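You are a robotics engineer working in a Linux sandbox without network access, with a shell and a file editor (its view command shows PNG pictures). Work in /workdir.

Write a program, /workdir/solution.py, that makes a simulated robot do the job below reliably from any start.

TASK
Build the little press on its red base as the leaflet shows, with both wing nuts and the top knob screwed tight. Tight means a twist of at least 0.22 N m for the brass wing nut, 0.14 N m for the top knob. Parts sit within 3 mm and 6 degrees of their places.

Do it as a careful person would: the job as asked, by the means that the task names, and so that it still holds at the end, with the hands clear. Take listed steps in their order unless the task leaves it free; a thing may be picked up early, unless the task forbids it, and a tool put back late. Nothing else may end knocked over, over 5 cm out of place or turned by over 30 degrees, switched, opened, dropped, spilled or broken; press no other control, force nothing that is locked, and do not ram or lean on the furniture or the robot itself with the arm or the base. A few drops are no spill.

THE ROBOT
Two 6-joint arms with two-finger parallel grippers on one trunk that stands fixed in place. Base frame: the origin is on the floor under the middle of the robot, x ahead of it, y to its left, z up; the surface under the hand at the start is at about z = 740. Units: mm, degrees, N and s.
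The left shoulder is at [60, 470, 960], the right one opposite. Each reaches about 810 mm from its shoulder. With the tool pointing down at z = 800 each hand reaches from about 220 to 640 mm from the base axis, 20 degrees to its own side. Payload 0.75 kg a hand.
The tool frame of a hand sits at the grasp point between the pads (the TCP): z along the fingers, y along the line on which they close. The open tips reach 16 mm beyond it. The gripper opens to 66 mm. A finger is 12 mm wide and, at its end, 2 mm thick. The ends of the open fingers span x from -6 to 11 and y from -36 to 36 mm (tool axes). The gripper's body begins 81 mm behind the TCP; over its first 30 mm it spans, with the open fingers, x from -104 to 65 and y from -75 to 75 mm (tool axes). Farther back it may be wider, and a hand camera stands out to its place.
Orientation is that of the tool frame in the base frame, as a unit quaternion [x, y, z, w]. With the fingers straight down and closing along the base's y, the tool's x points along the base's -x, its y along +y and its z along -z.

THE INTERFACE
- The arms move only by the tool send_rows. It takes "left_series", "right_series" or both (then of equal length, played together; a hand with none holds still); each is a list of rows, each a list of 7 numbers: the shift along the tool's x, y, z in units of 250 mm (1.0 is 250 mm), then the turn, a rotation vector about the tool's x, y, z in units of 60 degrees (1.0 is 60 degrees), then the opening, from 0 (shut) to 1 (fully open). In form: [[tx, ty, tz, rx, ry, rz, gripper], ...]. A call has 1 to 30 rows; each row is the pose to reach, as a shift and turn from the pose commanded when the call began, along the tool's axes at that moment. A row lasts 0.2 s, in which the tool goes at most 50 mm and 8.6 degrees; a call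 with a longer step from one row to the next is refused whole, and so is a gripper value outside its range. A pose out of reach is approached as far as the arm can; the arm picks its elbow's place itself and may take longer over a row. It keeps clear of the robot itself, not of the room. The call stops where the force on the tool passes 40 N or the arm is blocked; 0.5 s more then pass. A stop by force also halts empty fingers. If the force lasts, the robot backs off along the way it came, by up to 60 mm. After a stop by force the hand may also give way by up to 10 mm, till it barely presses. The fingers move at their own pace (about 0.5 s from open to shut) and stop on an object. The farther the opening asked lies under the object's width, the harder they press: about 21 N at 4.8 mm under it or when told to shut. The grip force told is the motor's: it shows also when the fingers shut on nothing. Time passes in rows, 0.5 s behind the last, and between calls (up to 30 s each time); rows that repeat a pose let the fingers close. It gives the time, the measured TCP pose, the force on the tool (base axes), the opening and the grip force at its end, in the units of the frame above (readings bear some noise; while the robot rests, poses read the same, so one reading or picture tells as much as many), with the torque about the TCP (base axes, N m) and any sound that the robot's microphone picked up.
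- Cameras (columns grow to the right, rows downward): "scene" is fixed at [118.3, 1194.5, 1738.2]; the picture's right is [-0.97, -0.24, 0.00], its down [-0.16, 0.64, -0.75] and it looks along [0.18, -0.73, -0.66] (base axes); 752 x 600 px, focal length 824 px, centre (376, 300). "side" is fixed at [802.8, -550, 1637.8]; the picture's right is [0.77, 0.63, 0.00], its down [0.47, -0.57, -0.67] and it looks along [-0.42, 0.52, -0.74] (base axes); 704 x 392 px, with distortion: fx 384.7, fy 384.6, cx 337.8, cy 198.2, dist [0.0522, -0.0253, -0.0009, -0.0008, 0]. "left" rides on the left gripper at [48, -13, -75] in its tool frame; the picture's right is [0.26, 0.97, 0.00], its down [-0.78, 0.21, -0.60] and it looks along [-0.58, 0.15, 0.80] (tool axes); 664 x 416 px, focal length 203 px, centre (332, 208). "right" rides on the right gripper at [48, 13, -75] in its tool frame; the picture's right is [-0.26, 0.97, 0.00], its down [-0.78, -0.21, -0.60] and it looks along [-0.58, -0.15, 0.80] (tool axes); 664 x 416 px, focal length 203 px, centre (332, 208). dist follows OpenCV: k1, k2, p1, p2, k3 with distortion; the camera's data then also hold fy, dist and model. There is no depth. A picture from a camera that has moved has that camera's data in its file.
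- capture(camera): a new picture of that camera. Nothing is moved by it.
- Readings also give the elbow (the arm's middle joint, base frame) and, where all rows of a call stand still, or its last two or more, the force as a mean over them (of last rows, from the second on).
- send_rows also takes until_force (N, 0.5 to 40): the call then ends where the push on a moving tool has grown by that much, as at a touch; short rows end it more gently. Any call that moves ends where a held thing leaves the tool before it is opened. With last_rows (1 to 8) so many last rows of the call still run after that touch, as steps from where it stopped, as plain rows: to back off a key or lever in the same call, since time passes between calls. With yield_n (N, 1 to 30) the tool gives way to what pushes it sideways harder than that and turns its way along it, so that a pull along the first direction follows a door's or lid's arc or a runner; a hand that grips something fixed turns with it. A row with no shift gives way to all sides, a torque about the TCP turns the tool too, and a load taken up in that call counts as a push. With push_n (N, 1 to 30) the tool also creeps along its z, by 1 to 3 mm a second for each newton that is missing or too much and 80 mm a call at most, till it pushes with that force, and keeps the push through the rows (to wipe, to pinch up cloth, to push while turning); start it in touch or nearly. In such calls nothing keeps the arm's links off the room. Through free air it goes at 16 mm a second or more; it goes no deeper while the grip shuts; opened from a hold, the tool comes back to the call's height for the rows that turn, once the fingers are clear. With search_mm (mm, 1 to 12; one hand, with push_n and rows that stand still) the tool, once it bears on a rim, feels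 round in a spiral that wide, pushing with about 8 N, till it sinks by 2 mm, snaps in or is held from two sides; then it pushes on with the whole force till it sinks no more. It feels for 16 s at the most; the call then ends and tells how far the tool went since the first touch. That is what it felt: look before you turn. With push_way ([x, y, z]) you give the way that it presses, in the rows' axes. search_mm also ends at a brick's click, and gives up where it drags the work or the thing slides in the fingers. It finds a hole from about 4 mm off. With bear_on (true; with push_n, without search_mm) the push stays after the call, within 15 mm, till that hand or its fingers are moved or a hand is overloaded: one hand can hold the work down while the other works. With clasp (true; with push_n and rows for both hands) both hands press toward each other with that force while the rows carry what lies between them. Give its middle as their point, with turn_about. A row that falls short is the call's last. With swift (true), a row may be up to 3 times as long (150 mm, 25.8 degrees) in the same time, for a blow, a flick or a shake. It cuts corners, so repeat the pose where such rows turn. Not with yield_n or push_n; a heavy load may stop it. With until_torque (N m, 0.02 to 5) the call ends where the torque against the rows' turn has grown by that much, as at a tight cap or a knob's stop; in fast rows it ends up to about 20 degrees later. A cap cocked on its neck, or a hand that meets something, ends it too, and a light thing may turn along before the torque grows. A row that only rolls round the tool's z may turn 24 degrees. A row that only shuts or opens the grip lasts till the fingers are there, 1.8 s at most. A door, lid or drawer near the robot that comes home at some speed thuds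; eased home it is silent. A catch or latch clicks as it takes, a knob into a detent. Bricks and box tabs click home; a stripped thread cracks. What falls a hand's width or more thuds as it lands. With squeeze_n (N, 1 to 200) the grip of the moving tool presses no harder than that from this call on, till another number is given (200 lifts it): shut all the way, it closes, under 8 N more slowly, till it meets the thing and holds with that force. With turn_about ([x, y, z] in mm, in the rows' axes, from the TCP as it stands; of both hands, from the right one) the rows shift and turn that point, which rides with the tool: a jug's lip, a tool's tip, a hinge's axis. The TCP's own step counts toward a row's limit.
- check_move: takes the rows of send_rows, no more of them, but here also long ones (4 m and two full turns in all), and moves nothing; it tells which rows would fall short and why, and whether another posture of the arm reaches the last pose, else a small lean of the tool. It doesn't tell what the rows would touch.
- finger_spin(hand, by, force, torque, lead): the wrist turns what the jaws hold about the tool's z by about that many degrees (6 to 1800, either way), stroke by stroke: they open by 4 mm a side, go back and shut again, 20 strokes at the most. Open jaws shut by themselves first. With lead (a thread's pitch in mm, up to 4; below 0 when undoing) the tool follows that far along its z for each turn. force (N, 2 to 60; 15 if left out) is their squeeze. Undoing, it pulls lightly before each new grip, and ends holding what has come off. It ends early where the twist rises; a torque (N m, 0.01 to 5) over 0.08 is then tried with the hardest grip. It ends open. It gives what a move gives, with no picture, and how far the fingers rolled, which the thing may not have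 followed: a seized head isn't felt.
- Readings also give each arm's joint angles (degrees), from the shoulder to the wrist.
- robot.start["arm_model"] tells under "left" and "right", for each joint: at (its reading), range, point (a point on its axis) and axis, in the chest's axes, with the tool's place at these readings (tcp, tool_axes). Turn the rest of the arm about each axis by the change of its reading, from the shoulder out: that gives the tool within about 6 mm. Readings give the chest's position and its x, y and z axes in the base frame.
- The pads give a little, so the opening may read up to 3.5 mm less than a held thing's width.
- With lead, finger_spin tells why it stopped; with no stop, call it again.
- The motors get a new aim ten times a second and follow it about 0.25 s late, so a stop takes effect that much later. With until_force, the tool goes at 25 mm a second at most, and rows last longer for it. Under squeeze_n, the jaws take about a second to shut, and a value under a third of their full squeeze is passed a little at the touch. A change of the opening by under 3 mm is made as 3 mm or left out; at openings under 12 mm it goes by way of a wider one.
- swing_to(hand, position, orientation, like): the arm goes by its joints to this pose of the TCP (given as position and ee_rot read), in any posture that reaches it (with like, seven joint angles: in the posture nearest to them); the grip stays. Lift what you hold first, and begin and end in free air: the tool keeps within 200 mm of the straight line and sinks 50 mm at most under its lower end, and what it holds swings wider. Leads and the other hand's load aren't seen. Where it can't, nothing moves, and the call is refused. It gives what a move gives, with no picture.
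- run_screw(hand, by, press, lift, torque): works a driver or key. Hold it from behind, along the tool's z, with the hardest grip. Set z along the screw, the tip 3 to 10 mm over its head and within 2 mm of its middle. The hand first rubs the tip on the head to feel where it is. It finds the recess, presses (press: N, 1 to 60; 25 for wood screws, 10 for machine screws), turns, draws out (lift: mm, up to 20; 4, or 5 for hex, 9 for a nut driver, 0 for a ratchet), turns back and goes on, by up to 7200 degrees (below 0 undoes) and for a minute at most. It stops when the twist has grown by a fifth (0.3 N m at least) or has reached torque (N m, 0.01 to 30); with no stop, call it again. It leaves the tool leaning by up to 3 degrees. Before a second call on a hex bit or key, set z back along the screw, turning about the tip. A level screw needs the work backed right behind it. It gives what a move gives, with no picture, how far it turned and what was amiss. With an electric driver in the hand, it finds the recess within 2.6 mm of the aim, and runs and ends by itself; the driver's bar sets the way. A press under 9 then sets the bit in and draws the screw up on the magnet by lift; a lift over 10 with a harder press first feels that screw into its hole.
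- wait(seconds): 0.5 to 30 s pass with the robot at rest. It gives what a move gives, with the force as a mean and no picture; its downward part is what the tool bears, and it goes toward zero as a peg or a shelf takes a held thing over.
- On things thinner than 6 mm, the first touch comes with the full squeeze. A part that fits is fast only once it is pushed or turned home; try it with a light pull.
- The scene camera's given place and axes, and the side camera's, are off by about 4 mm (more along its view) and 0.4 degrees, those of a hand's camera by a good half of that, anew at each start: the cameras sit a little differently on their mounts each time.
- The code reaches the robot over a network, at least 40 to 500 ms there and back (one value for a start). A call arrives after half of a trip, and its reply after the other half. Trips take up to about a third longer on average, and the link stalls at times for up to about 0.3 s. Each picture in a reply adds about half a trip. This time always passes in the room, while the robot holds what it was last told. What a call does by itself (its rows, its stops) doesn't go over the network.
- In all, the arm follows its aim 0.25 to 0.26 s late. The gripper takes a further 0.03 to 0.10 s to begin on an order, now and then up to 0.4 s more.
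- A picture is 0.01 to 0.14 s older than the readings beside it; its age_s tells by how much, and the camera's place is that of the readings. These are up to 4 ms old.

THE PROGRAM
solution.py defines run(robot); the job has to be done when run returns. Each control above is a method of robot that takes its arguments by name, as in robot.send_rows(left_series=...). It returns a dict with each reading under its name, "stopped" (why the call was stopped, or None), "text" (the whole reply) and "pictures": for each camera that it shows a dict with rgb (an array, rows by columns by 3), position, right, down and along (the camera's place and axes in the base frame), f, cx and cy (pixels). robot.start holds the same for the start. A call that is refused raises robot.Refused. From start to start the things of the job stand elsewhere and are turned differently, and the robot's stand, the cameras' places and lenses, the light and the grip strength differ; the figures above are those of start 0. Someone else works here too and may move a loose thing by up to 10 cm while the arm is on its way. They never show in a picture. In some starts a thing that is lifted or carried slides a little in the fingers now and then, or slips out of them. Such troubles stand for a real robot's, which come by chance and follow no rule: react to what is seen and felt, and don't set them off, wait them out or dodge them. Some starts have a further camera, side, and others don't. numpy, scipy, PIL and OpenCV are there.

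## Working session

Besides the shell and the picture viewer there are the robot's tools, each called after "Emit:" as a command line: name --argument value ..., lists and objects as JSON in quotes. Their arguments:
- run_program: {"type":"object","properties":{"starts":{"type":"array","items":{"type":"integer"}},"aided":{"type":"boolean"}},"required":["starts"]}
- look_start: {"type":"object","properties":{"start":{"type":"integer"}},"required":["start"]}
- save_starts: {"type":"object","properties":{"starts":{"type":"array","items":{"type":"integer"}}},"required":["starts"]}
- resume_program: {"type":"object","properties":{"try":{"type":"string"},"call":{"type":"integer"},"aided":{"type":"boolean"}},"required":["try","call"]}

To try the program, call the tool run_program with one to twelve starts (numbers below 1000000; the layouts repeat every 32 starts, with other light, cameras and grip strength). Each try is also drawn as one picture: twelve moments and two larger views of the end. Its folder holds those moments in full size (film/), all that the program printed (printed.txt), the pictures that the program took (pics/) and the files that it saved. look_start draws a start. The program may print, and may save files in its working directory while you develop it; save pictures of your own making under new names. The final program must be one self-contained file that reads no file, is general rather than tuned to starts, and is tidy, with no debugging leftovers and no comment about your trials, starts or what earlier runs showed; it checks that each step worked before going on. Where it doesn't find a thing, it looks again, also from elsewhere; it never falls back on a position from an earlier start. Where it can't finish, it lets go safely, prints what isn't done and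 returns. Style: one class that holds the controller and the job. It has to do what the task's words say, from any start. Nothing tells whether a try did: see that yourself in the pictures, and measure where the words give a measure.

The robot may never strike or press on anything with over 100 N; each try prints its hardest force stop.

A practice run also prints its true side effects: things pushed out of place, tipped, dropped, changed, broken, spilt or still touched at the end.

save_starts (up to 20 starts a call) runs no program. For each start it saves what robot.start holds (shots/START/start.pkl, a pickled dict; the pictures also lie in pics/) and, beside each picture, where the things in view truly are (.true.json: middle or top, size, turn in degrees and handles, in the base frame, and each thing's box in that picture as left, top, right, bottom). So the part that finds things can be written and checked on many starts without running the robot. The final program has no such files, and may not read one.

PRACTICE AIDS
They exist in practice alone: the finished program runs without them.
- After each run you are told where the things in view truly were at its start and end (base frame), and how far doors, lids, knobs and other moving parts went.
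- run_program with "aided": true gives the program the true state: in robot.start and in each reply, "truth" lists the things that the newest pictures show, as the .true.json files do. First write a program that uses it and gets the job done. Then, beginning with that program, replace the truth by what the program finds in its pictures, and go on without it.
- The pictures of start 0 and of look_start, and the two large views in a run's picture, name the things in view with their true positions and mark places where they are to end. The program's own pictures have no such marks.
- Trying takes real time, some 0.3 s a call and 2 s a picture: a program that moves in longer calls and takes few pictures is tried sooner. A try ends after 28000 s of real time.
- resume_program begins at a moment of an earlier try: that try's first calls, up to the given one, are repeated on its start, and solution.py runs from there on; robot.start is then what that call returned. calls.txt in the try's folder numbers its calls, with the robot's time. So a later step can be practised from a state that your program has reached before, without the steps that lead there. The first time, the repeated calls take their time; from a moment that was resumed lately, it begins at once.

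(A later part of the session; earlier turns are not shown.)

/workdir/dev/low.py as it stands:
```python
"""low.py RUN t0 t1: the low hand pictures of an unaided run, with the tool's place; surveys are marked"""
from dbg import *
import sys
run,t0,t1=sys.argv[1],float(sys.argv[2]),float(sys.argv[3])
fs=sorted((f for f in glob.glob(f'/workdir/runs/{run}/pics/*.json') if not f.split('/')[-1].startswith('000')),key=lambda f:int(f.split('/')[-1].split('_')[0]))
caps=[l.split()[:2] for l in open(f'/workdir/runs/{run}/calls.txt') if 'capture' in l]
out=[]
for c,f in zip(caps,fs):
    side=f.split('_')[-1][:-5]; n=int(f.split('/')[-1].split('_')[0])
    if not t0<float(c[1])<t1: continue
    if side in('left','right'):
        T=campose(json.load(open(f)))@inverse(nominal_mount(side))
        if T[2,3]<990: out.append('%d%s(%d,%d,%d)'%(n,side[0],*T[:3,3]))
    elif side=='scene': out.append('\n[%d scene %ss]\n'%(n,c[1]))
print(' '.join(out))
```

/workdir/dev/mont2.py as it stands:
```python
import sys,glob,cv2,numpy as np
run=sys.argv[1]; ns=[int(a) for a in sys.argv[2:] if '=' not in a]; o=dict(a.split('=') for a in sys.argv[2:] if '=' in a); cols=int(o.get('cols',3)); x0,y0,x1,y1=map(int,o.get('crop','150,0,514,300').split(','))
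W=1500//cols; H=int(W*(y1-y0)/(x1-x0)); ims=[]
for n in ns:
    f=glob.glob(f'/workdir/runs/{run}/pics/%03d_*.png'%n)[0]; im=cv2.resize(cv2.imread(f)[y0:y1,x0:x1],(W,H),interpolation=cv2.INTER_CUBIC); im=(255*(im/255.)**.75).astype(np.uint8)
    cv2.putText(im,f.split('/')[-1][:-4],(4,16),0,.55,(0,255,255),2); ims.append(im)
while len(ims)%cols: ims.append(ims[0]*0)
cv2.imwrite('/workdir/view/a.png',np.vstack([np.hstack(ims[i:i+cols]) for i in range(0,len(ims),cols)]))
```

View /workdir/view/b.png

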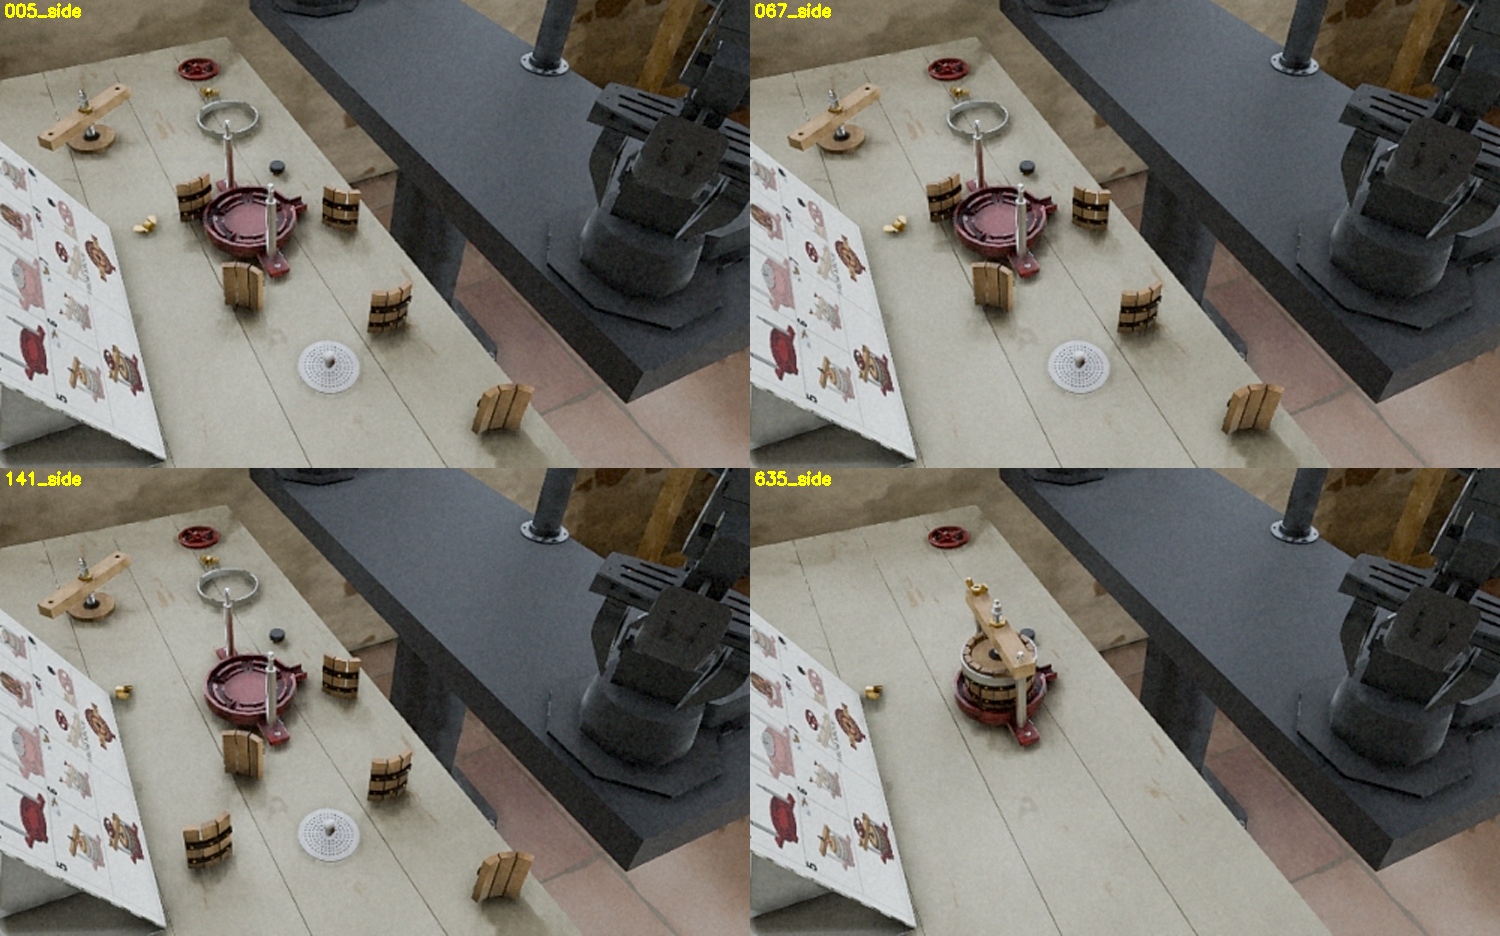

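View /workdir/view/a.png

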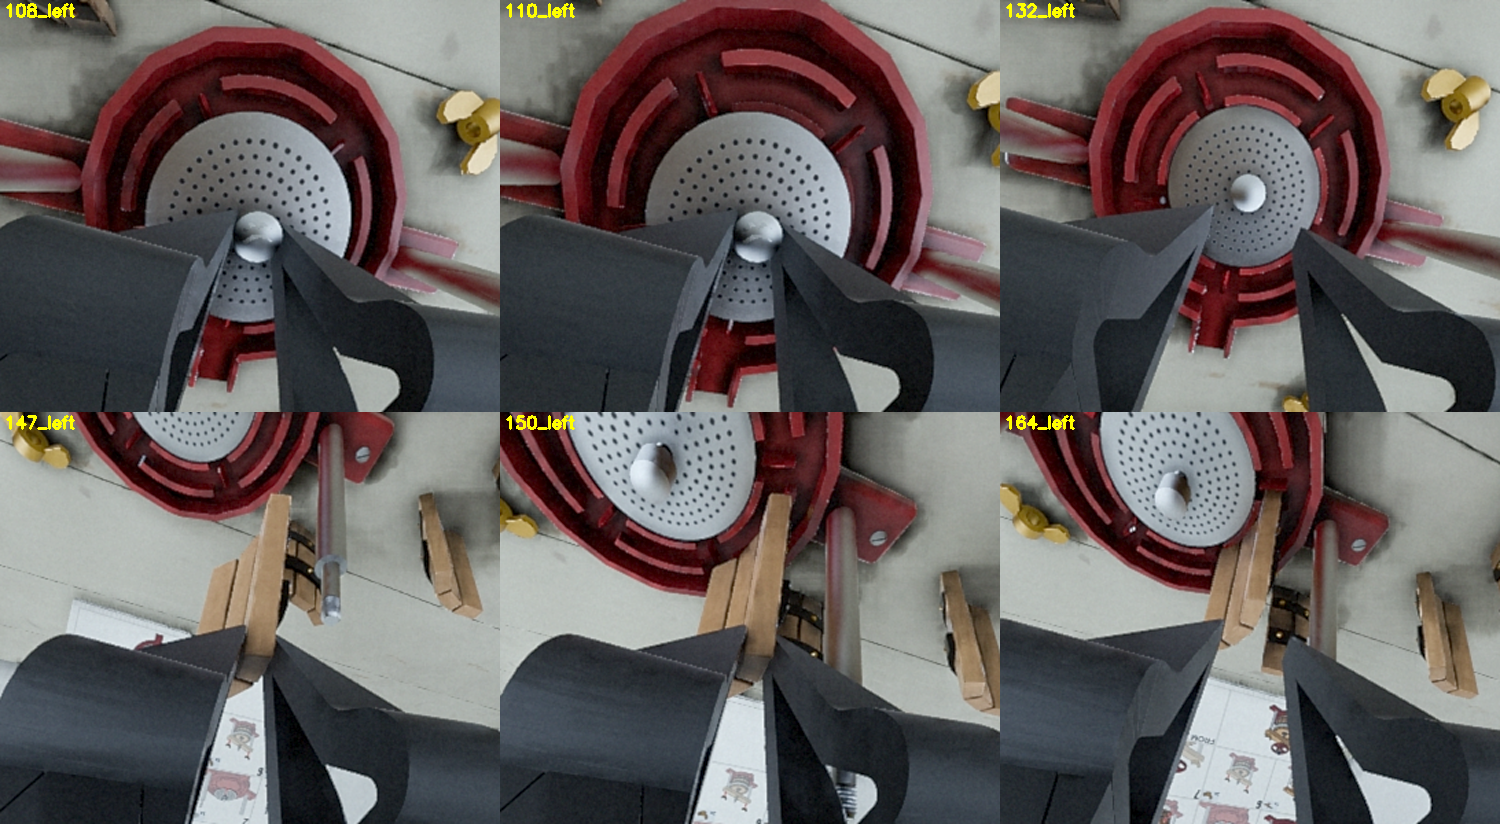

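```bash
cd /workdir; ls runs/037_start172/pics | grep png | sed -n 30,62p | tr '\n' ' '; sed -n '66,125p' runs/037_start172/calls.txt | tr '\n' ';'; python3 dev/mont2.py 037_start172 96 100 102 cols=3 crop=100,0,564,416; cat dev/src/65_hands.py
```

```text
072_left.png 080_left.png 084_left.png 093_left.png 096_left.png 100_left.png 102_left.png 121_left.png 123_left.png 125_left.png 128_left.png 131_right.png 133_right.png 136_right.png 138_right.png 140_scene.png 141_side.png 144_left.png 146_left.png 152_left.png 155_left.png 158_left.png 174_left.png 176_left.png 178_left.png 184_left.png 187_left.png 190_left.png 203_left.png 206_left.png 208_left.png 216_left.png 218_left.png 66 186.4 s send_rows;67 187.2 s send_rows;68 188.1 s send_rows;69 188.9 s send_rows;70 189.7 s send_rows;71 190.9 s send_rows;72 192.0 s send_rows;73 192.0 s capture;74 200.7 s send_rows;75 200.8 s capture;76 209.2 s send_rows;77 214.2 s send_rows;78 214.2 s capture;79 216.9 s send_rows;80 217.0 s capture;81 219.2 s send_rows;82 220.0 s send_rows;83 220.8 s send_rows;84 221.6 s send_rows;85 222.6 s send_rows;86 223.5 s send_rows;87 224.5 s send_rows;88 225.3 s send_rows;89 226.1 s send_rows;90 226.9 s send_rows;91 228.5 s send_rows;92 229.7 s send_rows;93 230.7 s send_rows;94 237.4 s send_rows;95 241.6 s send_rows;96 244.7 s send_rows;97 244.8 s capture;98 249.8 s send_rows;99 249.9 s capture;100 252.8 s send_rows;101 252.9 s capture;102 255.4 s send_rows;103 255.5 s capture;104 260.4 s send_rows;105 263.4 s send_rows;106 263.5 s capture;107 268.6 s send_rows;108 268.7 s capture;109 271.6 s send_rows;110 271.7 s capture;111 274.2 s send_rows;112 274.3 s capture;113 279.2 s send_rows;114 279.3 s capture;115 279.5 s capture;116 294.7 s send_rows;117 294.8 s capture;118 296.2 s send_rows;119 296.3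 s capture;120 297.3 s send_rows;121 298.1 s send_rows;122 298.9 s send_rows;123 300.3 s send_rows;124 301.3 s send_rows;125 301.3 s capture;    def bodies(self, *without):
        """The shapes and poses of all that stands on the table."""
        fixed = [(SHAPES[name], pose) for name, pose in (('base', self.base), ('leaflet', self.leaflet))
                 if pose is not None]
        away = (*without, *(arm.held for arm in self.arms))
        return fixed + [(part.kind.shape, part.pose) for part in self.parts if all(part is not it for it in away)]

    def forget(self, part):
        self.mistakes.append((part.kind, apply(part.pose, part.kind.middle)[:2]))
        self.parts = [other for other in self.parts if other is not part]

    def times_mistaken(self, kind, place):
        return sum(other is kind and np.linalg.norm(at - place) < 20 for other, at in self.mistakes)

    def travel(self, arm, tool):
        """Takes the tool to a pose through free air, with the other arm out of the way."""
        for other in self.arms:
            if other is not arm:
                self.park(other)
        self.go_round(arm, joints_for(arm, tool))

    def park(self, arm):
        if not arm.parked:
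            self.go_round(arm, PARKED * arm.mirror)
            arm.parked = True

    @staticmethod
    def outline(arm):
        """Points on the fingers and on what they hold."""
        points = finger_points(max(arm.gap, arm.opening * FULL_GAP))
        return np.vstack([points, apply(arm.grip, arm.held.kind.points)]) if arm.held else points

    def go_round(self, arm, joints):
        path = room_in_joints(joints) > -8 and find_path(arm, joints, self.outline(arm), height_map(self.bodies()))
        if not path:
            raise RuntimeError('there is no free way')
        arm.parked = False
        self.drive(arm, path, hold=1)

    def slide(self, arm, *goals, slow=1):
        """Takes the tool through poses along straight lines."""
        path = [arm.joints]
        for goal in goals:
            path += list(straight(arm, tool_pose(arm, path[-1]), goal))
        self.drive(arm, path[1:], slow=slow)

    def stand_off(self, arm, tool, away):
        """A tool pose drawn back along its axis, or upward where there is more room that way."""
        ways = [away * np.array(way) for way in (-tool[:3, Z], (0, 0, 1), -tool[:3, Z] / 2)]
        tools = np.array([shift(*way) @ tool for way in ways])
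        joints = joints_for(arm, tools)
        clear = arm_clearance(arm, np.nan_to_num(joints), self.outline(arm), height_map(self.bodies()))
        return tools[(np.minimum(clear, 6) + np.minimum(room_in_joints(joints) + 5, 0) * 5 - (0, 0.5, 3)).argmax()]

    def back_off(self, arm, away):
        self.slide(arm, self.stand_off(arm, tool_pose(arm), away))

    @staticmethod
    def nudged(arm, ways, twists, point):
        """The motors' aims that shift a point of the tool by each of the ways, and turn it about the upright.

        The sideways part is left to the wrist, whose joints have the least play.
        """
        aim = forward(arm.aim)
        wrist, lever = apply(aim, -HAND[:3, 3]), aim[:3, :3] @ (point + HAND[:3, 3])
        poses = []
        for way, twist in zip(np.reshape(ways, (-1, 3)), np.ravel(twists)):
            spin = (np.radians(twist) * lever + (-way[1], way[0], 0)) / lever[2]
            rise = shift(z=way[2] - np.cross(spin, lever)[2])
            poses.append(rise @ from_twist(np.r_[wrist, np.degrees(spin)]) @ shift(*-wrist) @ aim)
        aims = backward(np.array(poses))
        if np.isnan(aims).any():
            raise RuntimeError('it is out of reach')
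        return aims

    def nudge(self, arm, ways, twists, point):
        if self.send(arm, self.nudged(arm, ways, twists, point)):
            raise RuntimeError('the arm was stopped on its way')

    @staticmethod
    def miss(arm, goal, point):
        tool = tool_pose(arm)
        return apply(goal, point) - apply(tool, point), to_twist(goal @ inverse(tool))[3:]

    @staticmethod
    def upward_force(arm):
        return arm.reply[arm.side + '_contact_force'][2]

    def bears(self, arm):
        return self.upward_force(arm) > arm.free_force + 4

    def step_down(self, arm, goal, point, depth):
        """One step down, steered toward goal. Returns how far the tool sank."""
        way, spin = self.miss(arm, goal, point)
        self.nudge(arm, (*np.clip(0.7 * way[:2], -2, 2), -depth), 0.6 * spin[2], point)
        sunk = self.miss(arm, goal, point)[0][2] - way[2]
        if depth > 1 and sunk > 0.7 * depth:
            arm.free_force = np.clip((arm.free_force + self.upward_force(arm)) / 2, 2, 8)
        return sunk

    def settle(self, arm, goal, within, below, point=FINGERTIP):
        """Brings the tool to a pose from above, till a point of it is within so much sideways and in height.

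        Returns whether it had to move.
        """
        touches = 0
        for step in range(14):
            way, spin = self.miss(arm, goal, point)
            aside, loose = np.hypot(*way[:2]), 1 + step / 10 + 0.5 * (touches > 0)
            if (aside < within * loose and abs(spin[2]) < (within + 0.3) * loose
                    and -below - 2.5 * (touches > 0) < way[2] < below * loose):
                return step > 0
            if touches > 1 or not -14 < way[2] < below * loose or aside > 7 or np.linalg.norm(spin) > 3:
                self.slide(arm, *[shift(z=up) @ goal for up in ((16, 7) if way[2] > -14 else (7,))])
                touches = 0
            else:
                depth = max(-0.6 * way[2], 0)
                stuck = self.step_down(arm, goal, point, depth) < 0.5 * depth
                touches = touches + 1 if stuck and self.bears(arm) else 0
        raise RuntimeError('the hand does not come to rest in its place')

    def lower(self, arm, goal, point, slack=0.0, deepest=6):
        """Steers the tool down till it bears on something. Returns how high over goal it stays."""
        while (height := -self.miss(arm, goal, point)[0][2]) > -deepest and slack < (3 if self.bears(arm) else 13):
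            slack = max(slack + 2.5 - self.step_down(arm, goal, point, 2.5), 0)
        return height

    def wiggle(self, arm, radius, twist, point):
        """Circles with a point of the tool, while it also swings to and fro about the upright."""
        angles = np.arange(1, 17) * np.pi / 4
        radii = radius * np.minimum(1, np.linspace(0.4, 1.4, 16))
        ways = np.c_[radii * np.cos(angles), radii * np.sin(angles), 0 * angles]
        self.nudge(arm, np.vstack([ways, np.zeros(3)]), np.r_[twist * np.sin(1.5 * angles), 0], point)

    # -------------------------------------------------------------- looking

    def look(self, arm):
        picture = self.robot.capture(camera=arm.side)['pictures'][arm.side]
        arm.joints = backward(inverse(arm.shoulder) @ given_pose(picture) @ inverse(arm.given_mount))
        view = make_view(picture, tool_pose(arm) @ arm.mount)
        hide_fingers(view, arm.mount, arm.gap)
        return view

    def fixed_view(self, camera):
        picture = self.robot.capture(camera=camera)['pictures'][camera]
        return make_view(picture, given_pose(picture))

    def fixed_views(self):
        """Pictures of the cameras in the room, each set right by the base once that is known."""
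        views = [self.fixed_view(camera) for camera in self.cameras]
        return views if self.base is None else self.set_right(views)

    def set_right(self, views):
        sound = []
        for view in views:
            fit = fit_base(view, self.base, spread(10, 10, 4, .3, .3, .3), 25, self.bodies()[2:])
            if fit.quality > 0.25 and fit.weight > 80:
                view.pose = self.base @ inverse(fit.pose) @ view.pose
                sound.append(view)
        return sound

    def survey(self, round_number):
        """Pictures of the whole table, from other places in each round."""
        views = []
        for arm in self.arms:
            self.set_opening(arm, FULL_GAP)
            for joints in SURVEY + ELSEWHERE[round_number % len(ELSEWHERE)]:
                with suppress(RuntimeError):
                    self.travel(arm, tool_pose(arm, joints * arm.mirror))
                    views.append(self.look(arm))
            self.park(arm)
        return views + self.fixed_views()

    def take_stock(self):
        """Finds the loose parts: those that are still where they were, and the others anew."""
        for round_number in range(len(ELSEWHERE)):
            views = self.survey(round_number)
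            if round_number == 0:
                self.leaflet = next(pose for pose in (find_leaflet(views, self.base), self.leaflet) if pose is not None)
                self.parts = [part for part in self.parts if part.seat is not None or self.is_there(part, views)]
            for name in 2 * ('wheel', 'hoop', 'beam', 'stave', 'nut', 'knob', 'plate'):
                while self.missing(KINDS[name]) and self.find_another(KINDS[name], views):
                    pass
            if not any(map(self.missing, KINDS.values())):
                return

    def is_there(self, part, views):
        others = self.bodies(part)
        fits = [fit_part(view, part.kind, part.pose, spread(1, 1, 1, .5, .5, 1), others)
                for view in nearest_views(views, part.kind, spot_of(part.kind, part.pose), others)]
        return bool(fits) and np.mean([fit.quality for fit in fits]) > 0.35

    def missing(self, kind):
        return len(kind.seats) - sum(part.kind is kind for part in self.parts)

    def find_another(self, kind, views):
        """Adds the likeliest part of this kind that the pictures show on the table. Returns whether there is one."""
        best, most = None, 0.0
        for place, score in islice(likely_places(views, kind.name, self.bodies()), 4):
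            score *= 0.6 ** self.times_mistaken(kind, place)
            if 0.7 * score > most:
                pose, quality = identify(views, kind, place, self.bodies())
                middles = [(apply(part.pose, part.kind.middle) - apply(pose, kind.middle))[:2] for part in self.parts]
                if quality > 0.28 and quality * score > most and all(np.linalg.norm(way) > 12 for way in middles):
                    best, most = pose, quality * score
        if most:
            self.parts.append(SimpleNamespace(kind=kind, pose=best, seat=None, done=False, turned=0.0, contrast=0.0))
        return most > 0

    def measure(self, view, part, guesses, slides, doubt, nearby=()):
        """Fits a part to a picture, from its present pose, from those nearby and from the likeliest of the guesses."""
        others = self.bodies(part)
        fit = fit_part(view, part.kind, part.pose, doubt, others)
        for guess in nearby if fit.quality < 0.6 else ():
            other = fit_part(view, part.kind, guess, doubt, others)
            if other.quality > fit.quality + 0.03:
                fit = other
        for guess in search_shape([view], part.kind.shape, guesses, slides, others)[:2]:
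            if np.abs(to_twist(inverse(fit.pose) @ guess)).max() > 2:
                other = fit_part(view, part.kind, guess, 4 * doubt, others)
                swing = tilt_of(inverse(part.pose) @ other.pose)
                if other.sound and other.quality > fit.sound * (fit.quality + 0.03 + swing / 120):
                    fit = other
        if fit.sound:
            part.pose = fit.pose
        return fit

    def measure_lying(self, arm, part, reach):
        """Measures a part that has been lying about, in whichever way it may have come to lie."""
        view, kind = self.look(arm), part.kind
        fit = self.measure(view, part, [part.pose], level_slides(reach, 1.5), spread(2, 2, 1, 1, 1, 4))
        other, = fit_resting([view], kind, spot_of(kind, part.pose), reach, self.bodies(part))
        if other.sound and other.quality > fit.quality + 0.03:
            ways = [other.pose, other.pose @ END_FOR_END] if kind.name == 'stave' else [other.pose]
            nearest = max(ways, key=lambda way: way[:3, Z] @ part.pose[:3, Z])
            part.contrast *= nearest[:3, Z] @ part.pose[:3, Z] > 0.8
            part.pose = nearest
        elif not fit.sound:
            self.forget(part)
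            raise RuntimeError('it is not where it was')
        if kind.name == 'stave':
            part.contrast = min(part.contrast, 0.7) + band_contrast(view, part.pose, self.bodies(part))

    def tell_ends(self, part):
        """A stave's outline is much the same end for end: tells its foot from its top by its dark bands."""
        for arm, view in islice(self.look_round(self.arms, apply(part.pose, part.kind.middle), (80, 110), 8), 5):
            if self.measure(view, part, [part.pose], level_slides(6, 1), spread(2, 2, 1, 2, 2, 4)).sound:
                part.contrast += band_contrast(view, part.pose, self.bodies(part))
            if abs(part.contrast) > 0.9:
                break
        if part.contrast < 0:
            part.pose = part.pose @ END_FOR_END
        part.contrast = 1.0

    def measure_held(self, arm, view, *grips):
        """Measures how a part sits in the fingers, in which it may have slid or swung."""
        part, tool, width = arm.held, tool_pose(arm), arm.plan.width
        part.pose = tool @ arm.grip
        swings = np.r_[turn(Y, np.arange(-24, 25, 8)), turn(X, np.linspace(-1, 1, 6) * min(3 + width / 2, 18))]
        wide_swings = turn(Y, np.arange(-90, 91, 7.5))
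        lever = np.kron(np.eye(2), part.pose[:3, :3]) @ carry_over(inverse(arm.grip) @ shift(*PAD))
        doubt = lever @ spread(1.5, .15, 1.5, .7, 1.5, .2 + width / 50) @ lever.T
        plane = tool[:3, [X, Z, Y]].T
        nearby = shift(*(level_slides(3, 3) @ plane).T) @ part.pose
        for turns in (swings, wide_swings):
            guesses = tool @ np.array([*shift(*PAD) @ turns @ shift(*-PAD) @ arm.grip, *grips])
            if self.measure(view, part, guesses, level_slides(9, 1) @ plane, doubt, nearby).sound:
                break
        arm.grip = inverse(tool) @ part.pose

    def base_error(self, view, others):
        """The move that takes the base from where it is to where this picture has it."""
        fit = fit_shape(view, SHAPES['base'], self.base, spread(.7, .7, .7, .15, .15, .15), others, (3, 2, 2))
        return fit.pose @ inverse(self.base) if fit.quality > 0.3 else np.eye(4)

    def sight_seat(self, view, part, place, rise=0):
        """Whether a picture shows a part at its place in the press; it is then taken to be there."""
        error = self.base_error(view, self.bodies()[2:])
        fit = fit_seated(view, part.kind, error @ place, rise, self.bodies(part))
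        off = to_twist(inverse(error @ place) @ fit.pose)
        if fit.sound and np.linalg.norm(off[:2]) < 2.5 and tilt_of(fit.pose) < 5:
            spin = turn(Z, yaw_of(inverse(place) @ fit.pose) * part.kind.round)
            part.pose = place @ shift(z=off[2] * (rise > 0)) @ spin
            return True
        return False

    def check_seats(self, parts, *first_views):
        """Makes sure that parts are at their places in the press, looking from elsewhere if need be.

        One that is not, unless it has been screwed on, is measured as it lies and counts as loose again.
        """
        kind, views = parts[0].kind, []
        top = np.mean([apply(part.pose, (0, 0, 2 * kind.middle[Z])) for part in parts], 0)
        elsewhere = islice(self.look_round(self.arms, top, (80, 110), 16), 4 if kind.name == 'stave' else 2)
        for view in chain(first_views, (view for _, view in elsewhere)):
            views.append(view)
            if not (parts := [part for part in parts if not self.sight_seat(view, part, part.pose)]):
                return
        for part in (part for part in parts if not part.turned):
            pose = fit_astray(views, kind, part.pose, self.bodies(part))
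            if pose is None:
                self.forget(part)
            else:
                part.pose, part.done, part.seat = pose, False, None
        raise RuntimeError('it does not sit right')

    def unbound(self):
        """The staves that stand in the base while no hoop holds them; a touch may tip them."""
        seated = [part for part in self.parts if part.done]
        bound = any(part.kind.name == 'hoop' for part in seated)
        return [part for part in seated if part.kind.name == 'stave' and not bound]

    # -------------------------------------------------------------- taking and setting down

    @staticmethod
    def grasp_pose(plan):
        """The tool pose for a grasp on a part as it lies, with the fingertips clear of the table."""
        part, level = plan.part, levelled(plan.part.kind, plan.part.pose) @ plan.grasp
        tool = shift(*apply(part.pose @ plan.grasp, PAD) - apply(level, PAD)) @ level
        lowest = apply(tool, finger_points(plan.width + part.kind.spare))[:, 2].min()
        return shift(z=max(TABLE_Z + 1.5 - lowest, 0)) @ tool

    def pick_up(self, plan):
        """Takes a part in the planned grasp. Returns False if it lies otherwise than the plan assumed."""
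        arm, part, planned = plan.arm, plan.part, self.grasp_pose(plan)
        self.set_opening(arm, FULL_GAP)
        self.travel(arm, self.stand_off(arm, planned, 95 if part.kind.name == 'beam' else 60))
        self.measure_lying(arm, part, 20)
        if part.kind.name == 'stave' and part.contrast < 0.35:
            self.tell_ends(part)
            return False
        change = to_twist(inverse(planned) @ self.grasp_pose(plan))
        if np.linalg.norm(change[:3]) > 9 or np.linalg.norm(change[3:]) > 12:
            return False
        self.set_opening(arm, plan.width + part.kind.spare)
        self.slide(arm, self.stand_off(arm, self.grasp_pose(plan), 25))
        fit = self.measure(self.look(arm), part, [part.pose], level_slides(6, 1), spread(2, 2, .7, .7, .7, 4))
        if fit.quality < 0.2:
            raise RuntimeError('it is not where it was')
        goal = self.grasp_pose(plan)
        self.settle(arm, goal, 1.0, 2.0)
        if tilt_of(part.pose) > 45 and apply(goal, FINGERTIP)[2] < TABLE_Z + 8:
            self.lower(arm, goal, FINGERTIP)
            self.relax(arm)
        self.set_gap(arm, 0, hold=2)
        leeway = 9 if part.kind.name == 'nut' and plan.seat is None else 4
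        if abs(arm.gap + 1 - plan.width) > leeway or arm.gap < plan.width / 2:
            self.set_gap(arm, plan.width + part.kind.spare)
            raise RuntimeError('the grip missed')
        untouched = inverse(tool_pose(arm)) @ part.pose
        off = to_twist(shift(*-PAD) @ untouched @ plan.grasp @ shift(*PAD))
        arm.held, arm.plan = part, plan
        arm.grip = shift(*PAD) @ from_twist(off * (1, 0, 1, 1, 1, 0)) @ shift(*-PAD) @ inverse(plan.grasp)
        self.draw_near(arm)
        self.slide(arm, shift(z=18) @ tool_pose(arm))
        self.measure_held(arm, self.look(arm), untouched)
        return True

    def draw_near(self, arm):
        """Slides the gripped part over the free table toward the shoulder, till that is strong enough to lift it."""
        tool, weight = tool_pose(arm), arm.held.kind.weight
        if strain(arm.joints, weight) < MOST_STRAIN + 0.3:
            return
        share, waist = np.linspace(0, 2, 31), arm.stand @ turn(Z, arm.joints[0])
        swings = turn(Z, np.outer(np.arange(-21, 22, 1.5), np.minimum(share, 1)))
        paths = joints_for(arm, waist @ swings @ shift(-120 * np.maximum(share - 1, 0)) @ inverse(waist) @ tool)
        clear = arm_clearance(arm, np.nan_to_num(paths).reshape(-1, 6), self.outline(arm), height_map(self.bodies()))
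        clear = np.where(room_in_joints(paths) > -6, np.minimum(clear, 6).reshape(-1, len(share)), -2)
        free = np.minimum.accumulate(clear, 1) >= np.clip(clear[0, 0], 0, 2)
        costs = np.maximum(strain(paths, weight), MOST_STRAIN) + np.linalg.norm(paths - arm.joints, axis=2) / 300
        costs -= np.cumsum(clear, 1) / np.arange(1, len(share) + 1) / 20
        way, end = np.unravel_index(np.where(free, costs, np.inf).argmin(), costs.shape)
        self.drive(arm, paths[way, :end + 1], free=False, slow=2)

    @staticmethod
    def tool_for(arm, target):
        """The tool pose that puts the held part at target; a round part may stay turned as it is."""
        spin = yaw_of(arm.plan.grasp @ arm.grip) if arm.held.kind.round else 0
        return target @ turn(Z, spin) @ inverse(arm.grip)

    def let_go(self, arm, spare):
        part = arm.held
        part.pose = tool_pose(arm) @ arm.grip
        self.relax(arm)
        arm.held, arm.free_force = None, 3.5
        self.set_gap(arm, arm.plan.width + spare, hold=1)
        self.back_off(arm, 85 if part.kind.name == 'beam' else 45)

    def set_down(self, arm, target):
        """Sets the held part down on the table; one that is to tip into its rest is not pressed on it."""
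        self.travel(arm, shift(z=25) @ self.tool_for(arm, target))
        self.measure_held(arm, self.look(arm))
        goal = self.tool_for(arm, target)
        self.slide(arm, shift(z=6) @ goal)
        tipping = nearest_rest(arm.held.kind, target)[2, :3] @ target[2, :3] < 0.98
        self.lower(arm, goal, arm.grip[:3, 3], deepest=-1 if tipping else 6)
        self.let_go(arm, arm.held.kind.spare)

    def put_aside(self, arm):
        """Sets the held part down on a free spot, as upright as the grip allows, or where it came from."""
        kind, layers = arm.held.kind, height_map(self.bodies())
        puts = np.vstack([[levelled(kind, arm.plan.origin)], free_places(kind, kind.stands, layers, self.base)[0]])
        costs = station_costs(arm, puts @ inverse(arm.grip), arm.plan.width + kind.spare, 15, layers, 8, kind.weight)
        for best in (costs + tilt_of(puts) / 10).argsort()[:4]:
            with suppress(RuntimeError):
                if arm.held:
                    self.set_down(arm, puts[best])
        if arm.held:
            height = apply(tool_pose(arm) @ arm.grip, kind.points)[:, 2].min() - TABLE_Z
            if self.lower(arm, shift(z=-height) @ tool_pose(arm), FINGERTIP) > 10 and not self.bears(arm):
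                raise RuntimeError('it cannot be set down')
            self.let_go(arm, kind.spare)

    def relay(self, plan):
        """Sets the held part down on the table, to be taken again in another grasp."""
        self.set_down(plan.arm, plan.target)
        plan.part.pose = plan.rest
        self.measure_lying(plan.arm, plan.part, 20)

    # -------------------------------------------------------------- fitting parts into the press

    def sight_place(self, arm, target):
        """Looks at the held part and at the base. Returns the tool pose that puts the part at target."""
        view = self.look(arm)
        self.measure_held(arm, view)
        error = self.base_error(view, self.bodies()[2:] + [(arm.held.kind.shape, arm.held.pose)])
        goal = self.tool_for(arm, error @ target)
        if abs(to_twist(arm.grip @ arm.plan.grasp)[4]) > 10:
            layers = height_map(self.bodies())
            if np.isinf(station_costs(arm, (shift(z=2) @ goal)[None], arm.gap, 25, layers, 1)):
                raise RuntimeError('it has swung too far in the fingers')
        return goal

    @staticmethod
    def raised(arm, tool, way):
        """A tool pose shifted by way. Where elbow or wrist need it, the held part also leans about its foot."""
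        tool = shift(*way) @ tool
        pivot = facing(arm, apply(tool @ arm.grip, arm.held.kind.foot))
        tools = pivot @ turn(Y, [0, -2, 2, -4, 4, -6, 6, -8, 8]) @ inverse(pivot) @ tool
        joints = np.nan_to_num(joints_for(arm, tools))
        return tools[(np.minimum(joints[:, 2], JOINT_LOW[2]) - np.maximum(joints[:, 4], JOINT_HIGH[4])).argmax()]

    def hover(self, arm, target):
        """Brings the held part just over target, and returns the tool pose that puts it there.

        What is askew is set right at the start of the approach, clear of the parts in the press.
        """
        kind = arm.held.kind
        for again in range(3):
            goal = self.sight_place(arm, target)
            way, spin = self.miss(arm, goal, arm.grip[:3, 3])
            if np.hypot(*way[:2]) > 4 or np.linalg.norm(spin) > 2.5:
                self.slide(arm, self.raised(arm, tool_pose(arm), (0, 0, max(kind.approach[Z] + way[Z], 0))),
                           self.raised(arm, goal, target[:3, :3] @ kind.approach))
            elif again:
                break
            self.slide(arm, *[shift(z=kind.entry + up) @ goal for up in (20, 11)], slow=1 + (kind.name == 'stave'))
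        return goal

    def bring_in(self, plan):
        """Lowers the held part into its place, aiming a little to another side in each further attempt.

        The plate is always wiggled: with one edge caught on the rim of its bed it would hardly lie any higher.
        """
        arm, kind = plan.arm, plan.part.kind
        self.travel(arm, self.raised(arm, self.tool_for(arm, plan.target), plan.target[:3, :3] @ kind.approach))
        for attempt in range(7):
            pivot = shift(z=kind.foot[2] or 400) @ turn(Z, 137.5 * attempt)
            target = plan.target @ pivot @ turn(X, np.degrees(1.4 * (attempt > 1) / pivot[2, 3])) @ inverse(pivot)
            goal = self.hover(arm, target)
            point = apply(arm.grip, kind.foot)
            self.settle(arm, shift(z=kind.entry + 6) @ goal, 0.7, 4, point)
            over_staves = apply(goal, finger_points(arm.gap))[:, 2].min() - TABLE_Z - FLOOR_Z - STAVE_HEIGHT
            deepest = np.clip(over_staves - 2.5, -1.5, 6) if kind.name == 'hoop' else 6
            left = self.lower(arm, goal, point, 0, deepest)
            for radius in (2, 3.5):
                if left > 2.5 or kind.name == 'plate' and radius == 2:
                    self.wiggle(arm, radius, 0.6 * radius * (kind.name == 'beam'), point)
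                    left = self.lower(arm, goal, point, 2, deepest)
            if left < 2.5 and (not kind.pitch or self.catch_thread(arm, point)):
                return
            self.slide(arm, shift(z=kind.entry + 12 - max(left, 0)) @ tool_pose(arm))
        raise RuntimeError('it does not go in')

    def catch_thread(self, arm, point):
        """Gives the held part its first turn on the stud, and tries with a light pull whether it holds."""
        tool = tool_pose(arm)
        axis = apply(tool, point)
        turns = turn(Z, -np.linspace(0, FIRST_TURN, 10)[1:])
        path = joints_for(arm, shift(*axis - (0, 0, 2)) @ turns @ shift(*-axis) @ tool)
        self.drive(arm, path[np.logical_and.accumulate(room_in_joints(path) > -7)], free=False)
        height = apply(tool_pose(arm), point)[2]
        for _ in range(12):
            self.nudge(arm, (0, 0, 3), 0, point)
            if self.upward_force(arm) < -10:
                return True
            if apply(tool_pose(arm), point)[2] > height + 4:
                break
        return False

    def fit_in(self, plan):
        """The fingers hardly open to drop the hoop, since the inner one could tip a stave."""
        arm, kind = plan.arm, plan.part.kind
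        self.bring_in(plan)
        self.let_go(arm, 3.8 if kind.name == 'hoop' else kind.spare if kind.pitch else 16)
        self.check_fitted(plan, self.look(arm))

    def check_fitted(self, plan, *views):
        """Takes a part to be where the plan was to bring it, and makes sure of that by sight."""
        part, kind = plan.part, plan.part.kind
        part.pose = plan.target if kind.pitch else shift(z=-kind.drop) @ plan.target
        part.seat, part.done, part.turned = plan.seat, not kind.pitch, 0.0
        self.check_seats(self.unbound() or [part], *views)
        self.shunned[kind.name][:] = 0
```

View /workdir/view/a.png

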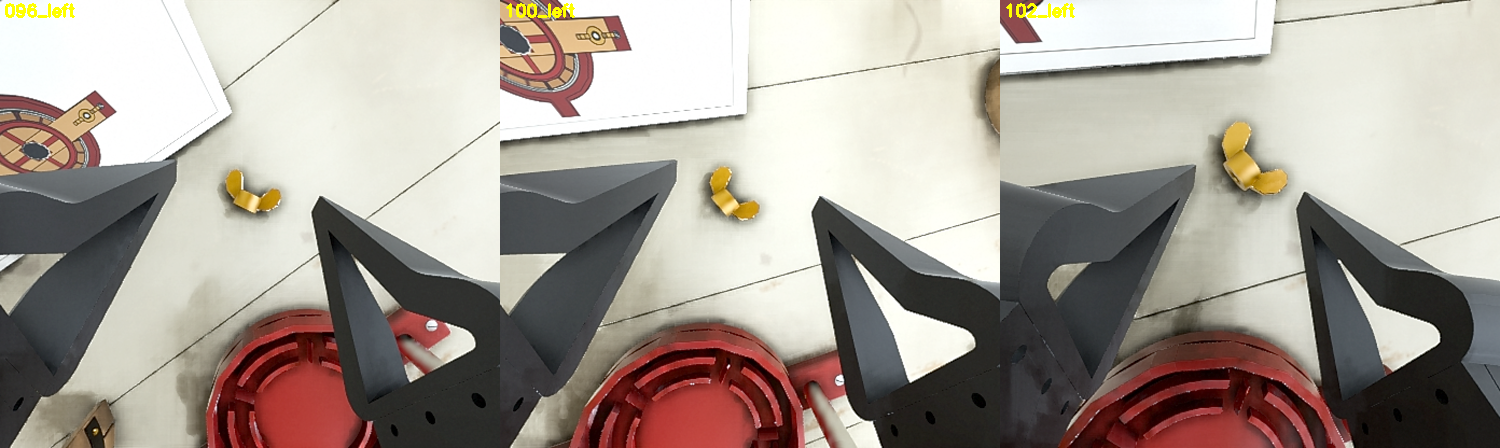

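```bash
cd /workdir; for s in 176 177 179; do echo == $s; cat runs/037_start$s/printed.txt; python3 dev/low.py 037_start$s 600 1500 2>&1 | cut -c1-900; done; cat dev/src/60_control.py
```

```text
== 176
plate: the grip missed
plate: it is not where it was
nut: the grip missed
The press is built.
366l(466,79,887) 369l(506,76,912) 371l(357,392,880) 373l(361,396,845) 379l(365,403,838) 382l(463,21,936) 385l(473,26,860) 408l(463,34,890) 411r(615,-306,816) 413r(634,-308,784) 420r(644,-311,776) 424r(453,70,879) 426r(454,70,867) 437r(445,45,890) 440r(693,-307,892) 442r(746,-282,852) 453r(703,-290,840) 456r(385,-20,857) 467r(424,-75,889) 470l(387,44,901) 472l(389,10,840) 481l(388,0,827) 483l(515,62,951) 485l(512,57,931) 510l(514,101,969) 514r(392,-497,811) 516r(396,-482,778) 525r(393,-473,773) 528r(371,43,792) 537r(360,29,807) 539r(351,22,823) 541r(360,30,789) 547r(364,36,783) 550r(508,-35,949) 552r(509,-36,932) 569r(492,-39,963) 571r(503,-42,947) 702r(500,-41,951) 705r(394,-399,809) 707r(398,-384,776) 722l(486,355,981) 732r(484,-355,982) 
[736 scene 1118.7s]
 739r(379,-334,826) 741r(389,-335,790) 749r(391,-338,782) 752r(372,46,791) 760r(359,36,809) 763l(366,41,827) 765l(371,45,794) 771l(373,48,787) 773l(511,145,950) 775l(510,143,931) 787l(508,144,973) 789l(509,142,949) 892l(511,145,959) 895r(562,-259,807) 897r(552,-239,779) 904r(544,-226,772) 908r(474,76,970) 910r(476,76,953) 928r(460,54,967) 930r(529,-390,810) 932r(533,-361,785) 940r(531,-348,784) 942r(508,45,986) 944r(511,44,968) 962r(470,34,979) 965l(501,62,987)
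== 177
plate: it is not where it was
nut: the grip missed
The press is built.
373r(411,2,968) 377l(297,-21,818) 379l(295,-20,782) 389l(296,-22,775) 392l(490,152,785) 400l(490,189,786) 403l(503,186,821) 405l(499,180,787) 411l(502,174,780) 413l(423,143,947) 415l(419,144,926) 428l(422,133,964) 430l(414,143,942) 548l(416,144,950) 551r(487,-78,821) 554r(484,-69,786) 566r(483,-60,781) 568r(391,-134,783) 577r(404,-138,801) 579r(356,-138,819) 581r(367,-133,784) 600l(483,355,983) 609r(485,-357,981) 
[613 scene 994.5s]
 616r(398,-134,826) 618r(401,-129,794) 625r(401,-127,787) 628r(413,-37,950) 630r(410,-35,932) 645r(406,-41,970) 649r(407,-35,945) 760r(408,-36,955) 762r(493,-219,817) 764r(502,-210,786) 770r(506,-200,779) 772r(434,22,975) 774r(436,21,961) 797r(424,12,976) 799r(356,-411,823) 801r(355,-399,791) 808r(353,-384,787) 812r(408,48,974) 826r(406,49,978) 829r(412,46,978) 850l(416,55,984) 905l(414,56,987)
== 179
nut: the grip missed
nut: it slipped out of the fingers
The press is built.
422r(410,-36,946) 424r(409,-36,929) 438r(409,-39,964) 440r(408,-39,939) 565r(409,-38,948) 568l(488,159,804) 570l(473,147,774) 581l(464,137,770) 585l(306,209,779) 595l(324,225,792) 597l(288,222,820) 599l(288,216,783) 610l(291,213,773) 613l(283,115,788) 627l(485,356,980) 636r(484,-355,980) 
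[640 scene 915.8s]
 643l(281,134,827) 645l(283,132,793) 651l(283,132,784) 654l(414,136,947) 656l(414,136,932) 675l(412,132,964) 678l(410,140,941) 780l(410,142,949) 783r(549,-495,817) 785r(558,-487,783) 792r(565,-485,773) 795r(439,18,966) 797r(436,20,953) 818r(429,6,974) 821l(263,-92,824) 823l(256,-102,794) 829l(252,-110,786) 834l(414,51,975) 920l(411,51,988)
# ------------------------------------------------------------------ the controller and the job

PARKED = np.array([28.0, -28, 113, 0, 95, 0])
SURVEY = np.array([[-30.0, 15, 80, 0, 100, 0], [-45, 15, 80, 0, 40, -150], [-15, 0, 110, 0, 40, -150],
                   [15, 0, 95, 0, 55, -150]])
ELSEWHERE = np.array([[0, 0, 0, 0, 0, 0], [8, 0, 0, 0, 8, 55], [-6, -12, 16, 0, 5, 110]])
ON_AXIS = np.array([0, 0, 10.0])
TIGHT = {'nut': 0.36, 'knob': 0.28}
MOST_SETBACKS = 24
MOST_REPEATS = 6
MOST_MOVES = 70


class PressBuilder:
    """Drives the two arms through the job. A step that does not work raises RuntimeError."""

    def __init__(self, robot):
        self.robot = robot
        self.arms = [self.make_arm(side, robot.start) for side in ('left', 'right')]
        self.cameras = [camera for camera in ('scene', 'side') if camera in robot.start['pictures']]
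        self.base = self.leaflet = self.lost = None
        self.parts, self.mistakes = [], []
        self.shunned = {name: np.zeros((2, len(kind.grasps))) for name, kind in KINDS.items()}

    # -------------------------------------------------------------- arms and their calibration

    @staticmethod
    def read_pose(reply, side):
        pose = shift(*reply[side + '_position'])
        pose[:3, :3] = Rotation.from_quat(reply[side + '_ee_rot']).as_matrix()
        return pose

    def make_arm(self, side, start):
        shoulder = shift(*np.add(start['chest position'], start['arm_model'][side]['point'][1]))
        tool, picture, gap = self.read_pose(start, side), start['pictures'][side], start[side + '_finger_gap']
        given_mount = inverse(tool) @ given_pose(picture)
        mount = fit_mount(picture, given_mount, gap)
        joints, sign = backward(inverse(shoulder) @ tool), np.sign(shoulder[1, 3])
        return SimpleNamespace(
            side=side, mirror=np.array([sign, 1, 1, sign, 1, sign]), shoulder=shoulder, given_mount=given_mount,
            seen_mount=mount, stand=shoulder, offsets=np.zeros(6), mount=mount, errors=np.zeros(15), sightings=[],
            joints=joints, aim=joints + joint_play(joints)[0], gap=gap, opening=1.0, reply=start,
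            held=None, grip=None, plan=None, parked=False, free_force=3.5)

    def calibrate(self, arm):
        """Fits the joints' zeros, the arm's stand and the camera's turn to all sightings of the base."""
        joints, seen, weights = (np.array(column) for column in zip(*arm.sightings))
        usual = np.array([1.5, 1.5, 1.5, 3, 2, 2, 7, 7, 5, .5, .5, .1, .2, .2, .2])

        def misfit(errors):
            arm.offsets, arm.stand = errors[:6], arm.shoulder @ from_twist(errors[6:12])
            camera_turn = from_twist(np.r_[0, 0, 0, errors[12:]])
            arm.mount = shift(*FINGERTIP) @ camera_turn @ shift(*-FINGERTIP) @ arm.seen_mount
            gaps = to_twist(inverse(self.base) @ tool_pose(arm, joints) @ arm.mount @ seen)
            gaps = np.einsum('nij,nj->ni', weights, gaps)
            return np.r_[(gaps / (1 + np.square(gaps).sum(1, keepdims=True) / 200) ** 0.25).ravel(), errors / usual]

        arm.errors = least_squares(misfit, arm.errors, x_scale=usual, max_nfev=20).x
        misfit(arm.errors)

    def sight_base(self, arm, view):
        """Measures the base in a hand's picture and refines that arm's calibration with it."""
        fit = fit_base_freely(view, self.base, 50 if len(arm.sightings) < 3 else 12)
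        if fit.quality > 0.4 and fit.weight > 200:
            seen = inverse(view.pose) @ fit.pose
            lever = carry_over(inverse(seen))
            doubt = inverse(fit.knowledge + 1e-3 * np.eye(6)) + lever @ spread(.4, .4, .4, .1, .1, .1) @ lever.T
            arm.sightings.append((arm.joints, seen, inverse(np.linalg.cholesky(doubt))))
            self.calibrate(arm)

    def look_round(self, arms, point, distances, leeway):
        """Yields arms with their pictures of a point, from postures as unlike each other as can be."""
        tools = np.array([shift(*point) @ turn(Z, yaw) @ turn(Y, lean) @ DOWN @ shift(-15, 0, -away)
                          for yaw in range(0, 360, 30) for lean in (-40, -25, -10, 10, 25, 40) for away in distances])
        layers = height_map(self.bodies())
        costs = np.array([station_costs(arm, tools, FULL_GAP, 0, layers, leeway) for arm in arms])
        postures = np.array([joints_for(arm, tools) for arm in arms]) * (1, 1, 1, 1, 1, .5)
        apart = np.where(costs < 4, 90 - 12 * costs, -np.inf)
        while np.isfinite(apart.max()):
            number, best = np.unravel_index(apart.argmax(), apart.shape)
            arm, unlike = arms[number], np.linalg.norm(postures[number] - postures[number, best], axis=1)
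            apart[number] = np.fmin(apart[number], np.where(unlike > 15, unlike - 12 * costs[number], -np.inf))
            with suppress(RuntimeError):
                self.set_opening(arm, FULL_GAP)
                self.travel(arm, tools[best])
                yield arm, self.look(arm)

    def calibrate_on_base(self, arm):
        for _, view in islice(self.look_round([arm], apply(self.base, (0, 0, 40)), (205, 245), 22), 10):
            self.sight_base(arm, view)
            if len(arm.sightings) >= 5:
                return
        if len(arm.sightings) < 3:
            raise RuntimeError('the base cannot be made out')

    # -------------------------------------------------------------- moving

    def send(self, arm, aims, hold=0, slow=1, **options):
        """Plays the motors' aims as rows. Returns whether the arm stopped short."""
        stride = 28 if arm.held else 45
        aims = np.clip(np.reshape(aims, (-1, 6)), *JOINT_ENDS)
        steps = [step for start, aim in pairwise([arm.aim, *aims]) for step in paced(start, aim, stride, slow)]
        steps += steps[-1:] * hold
        for first in range(0, len(steps), 30):
            some = np.array(steps[first:first + 30])
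            twists = to_twist(inverse(forward(arm.aim)) @ forward(some)) / np.repeat([250, 60], 3)
            rows = [[*map(float, twist), float(arm.opening)] for twist in twists]
            arm.reply = self.robot.send_rows(**{arm.side + '_series': rows}, **options)
            arm.gap = arm.reply[arm.side + '_finger_gap']
            arm.joints = backward(inverse(arm.shoulder) @ self.read_pose(arm.reply, arm.side))
            stopped = bool(arm.reply['stopped']) or any('out of reach' in name for name in arm.reply)
            arm.aim = arm.joints.copy() if stopped else some[-1]
            if arm.held and arm.gap < arm.plan.width / 2:
                self.forget(arm.held)
                arm.held = None
                raise RuntimeError('it slipped out of the fingers')
            if stopped:
                return True
        return False

    def drive(self, arm, path, free=True, hold=0, slow=1):
        """Takes the joints along a path, leading each by the play that its friction leaves.

        A free arm's miss at the end tells where its motors truly aim. The friction of
        a stretched arm reads as a force, so after a stop such an arm tries again, more slowly.
        """
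        middle, half = joint_play(arm.joints)
        side = np.clip((arm.aim - arm.joints - middle) / half, -1, 1)
        aims, legs, postures = [], list(pairwise([arm.joints, *path])), [arm.joints, *path]
        if free and (slow > 1 or arm.held and arm.held.kind.weight) and np.array(postures)[:, 2].min() < 56:
            postures[1:] = in_turns(postures)
        for last, joints in pairwise(postures):
            side = np.clip(side + 4 * (joints - last), -1, 1)
            middle, half = joint_play(joints)
            aims.append(joints + middle + side * half)
        if self.send(arm, aims, hold, slow):
            if slow > 2 or arm.joints[2] > 65:
                raise RuntimeError('the arm was stopped on its way')
            detours = [np.linalg.norm([a - arm.joints, b - arm.joints, a - b], axis=1) @ (1, 1, -1) for a, b in legs]
            self.drive(arm, path[np.argmin(detours):], free, hold, slow + 1)
        elif free:
            arm.aim = arm.aim + 0.4 * (arm.joints - path[-1])

    def relax(self, arm, **options):
        """Aims the motors at the middle of their play, so that the tool pushes on nothing."""
        for _ in range(2):
            if not self.send(arm, [arm.joints + joint_play(arm.joints)[0]], **options):
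                return
        raise RuntimeError('the arm is caught')

    @staticmethod
    def set_opening(arm, gap):
        """Has the fingers go to this gap with the next move."""
        arm.opening = float(np.clip(gap / FULL_GAP, 0, 1))

    def set_gap(self, arm, gap, **options):
        self.set_opening(arm, gap)
        self.send(arm, [arm.aim], **options)
```

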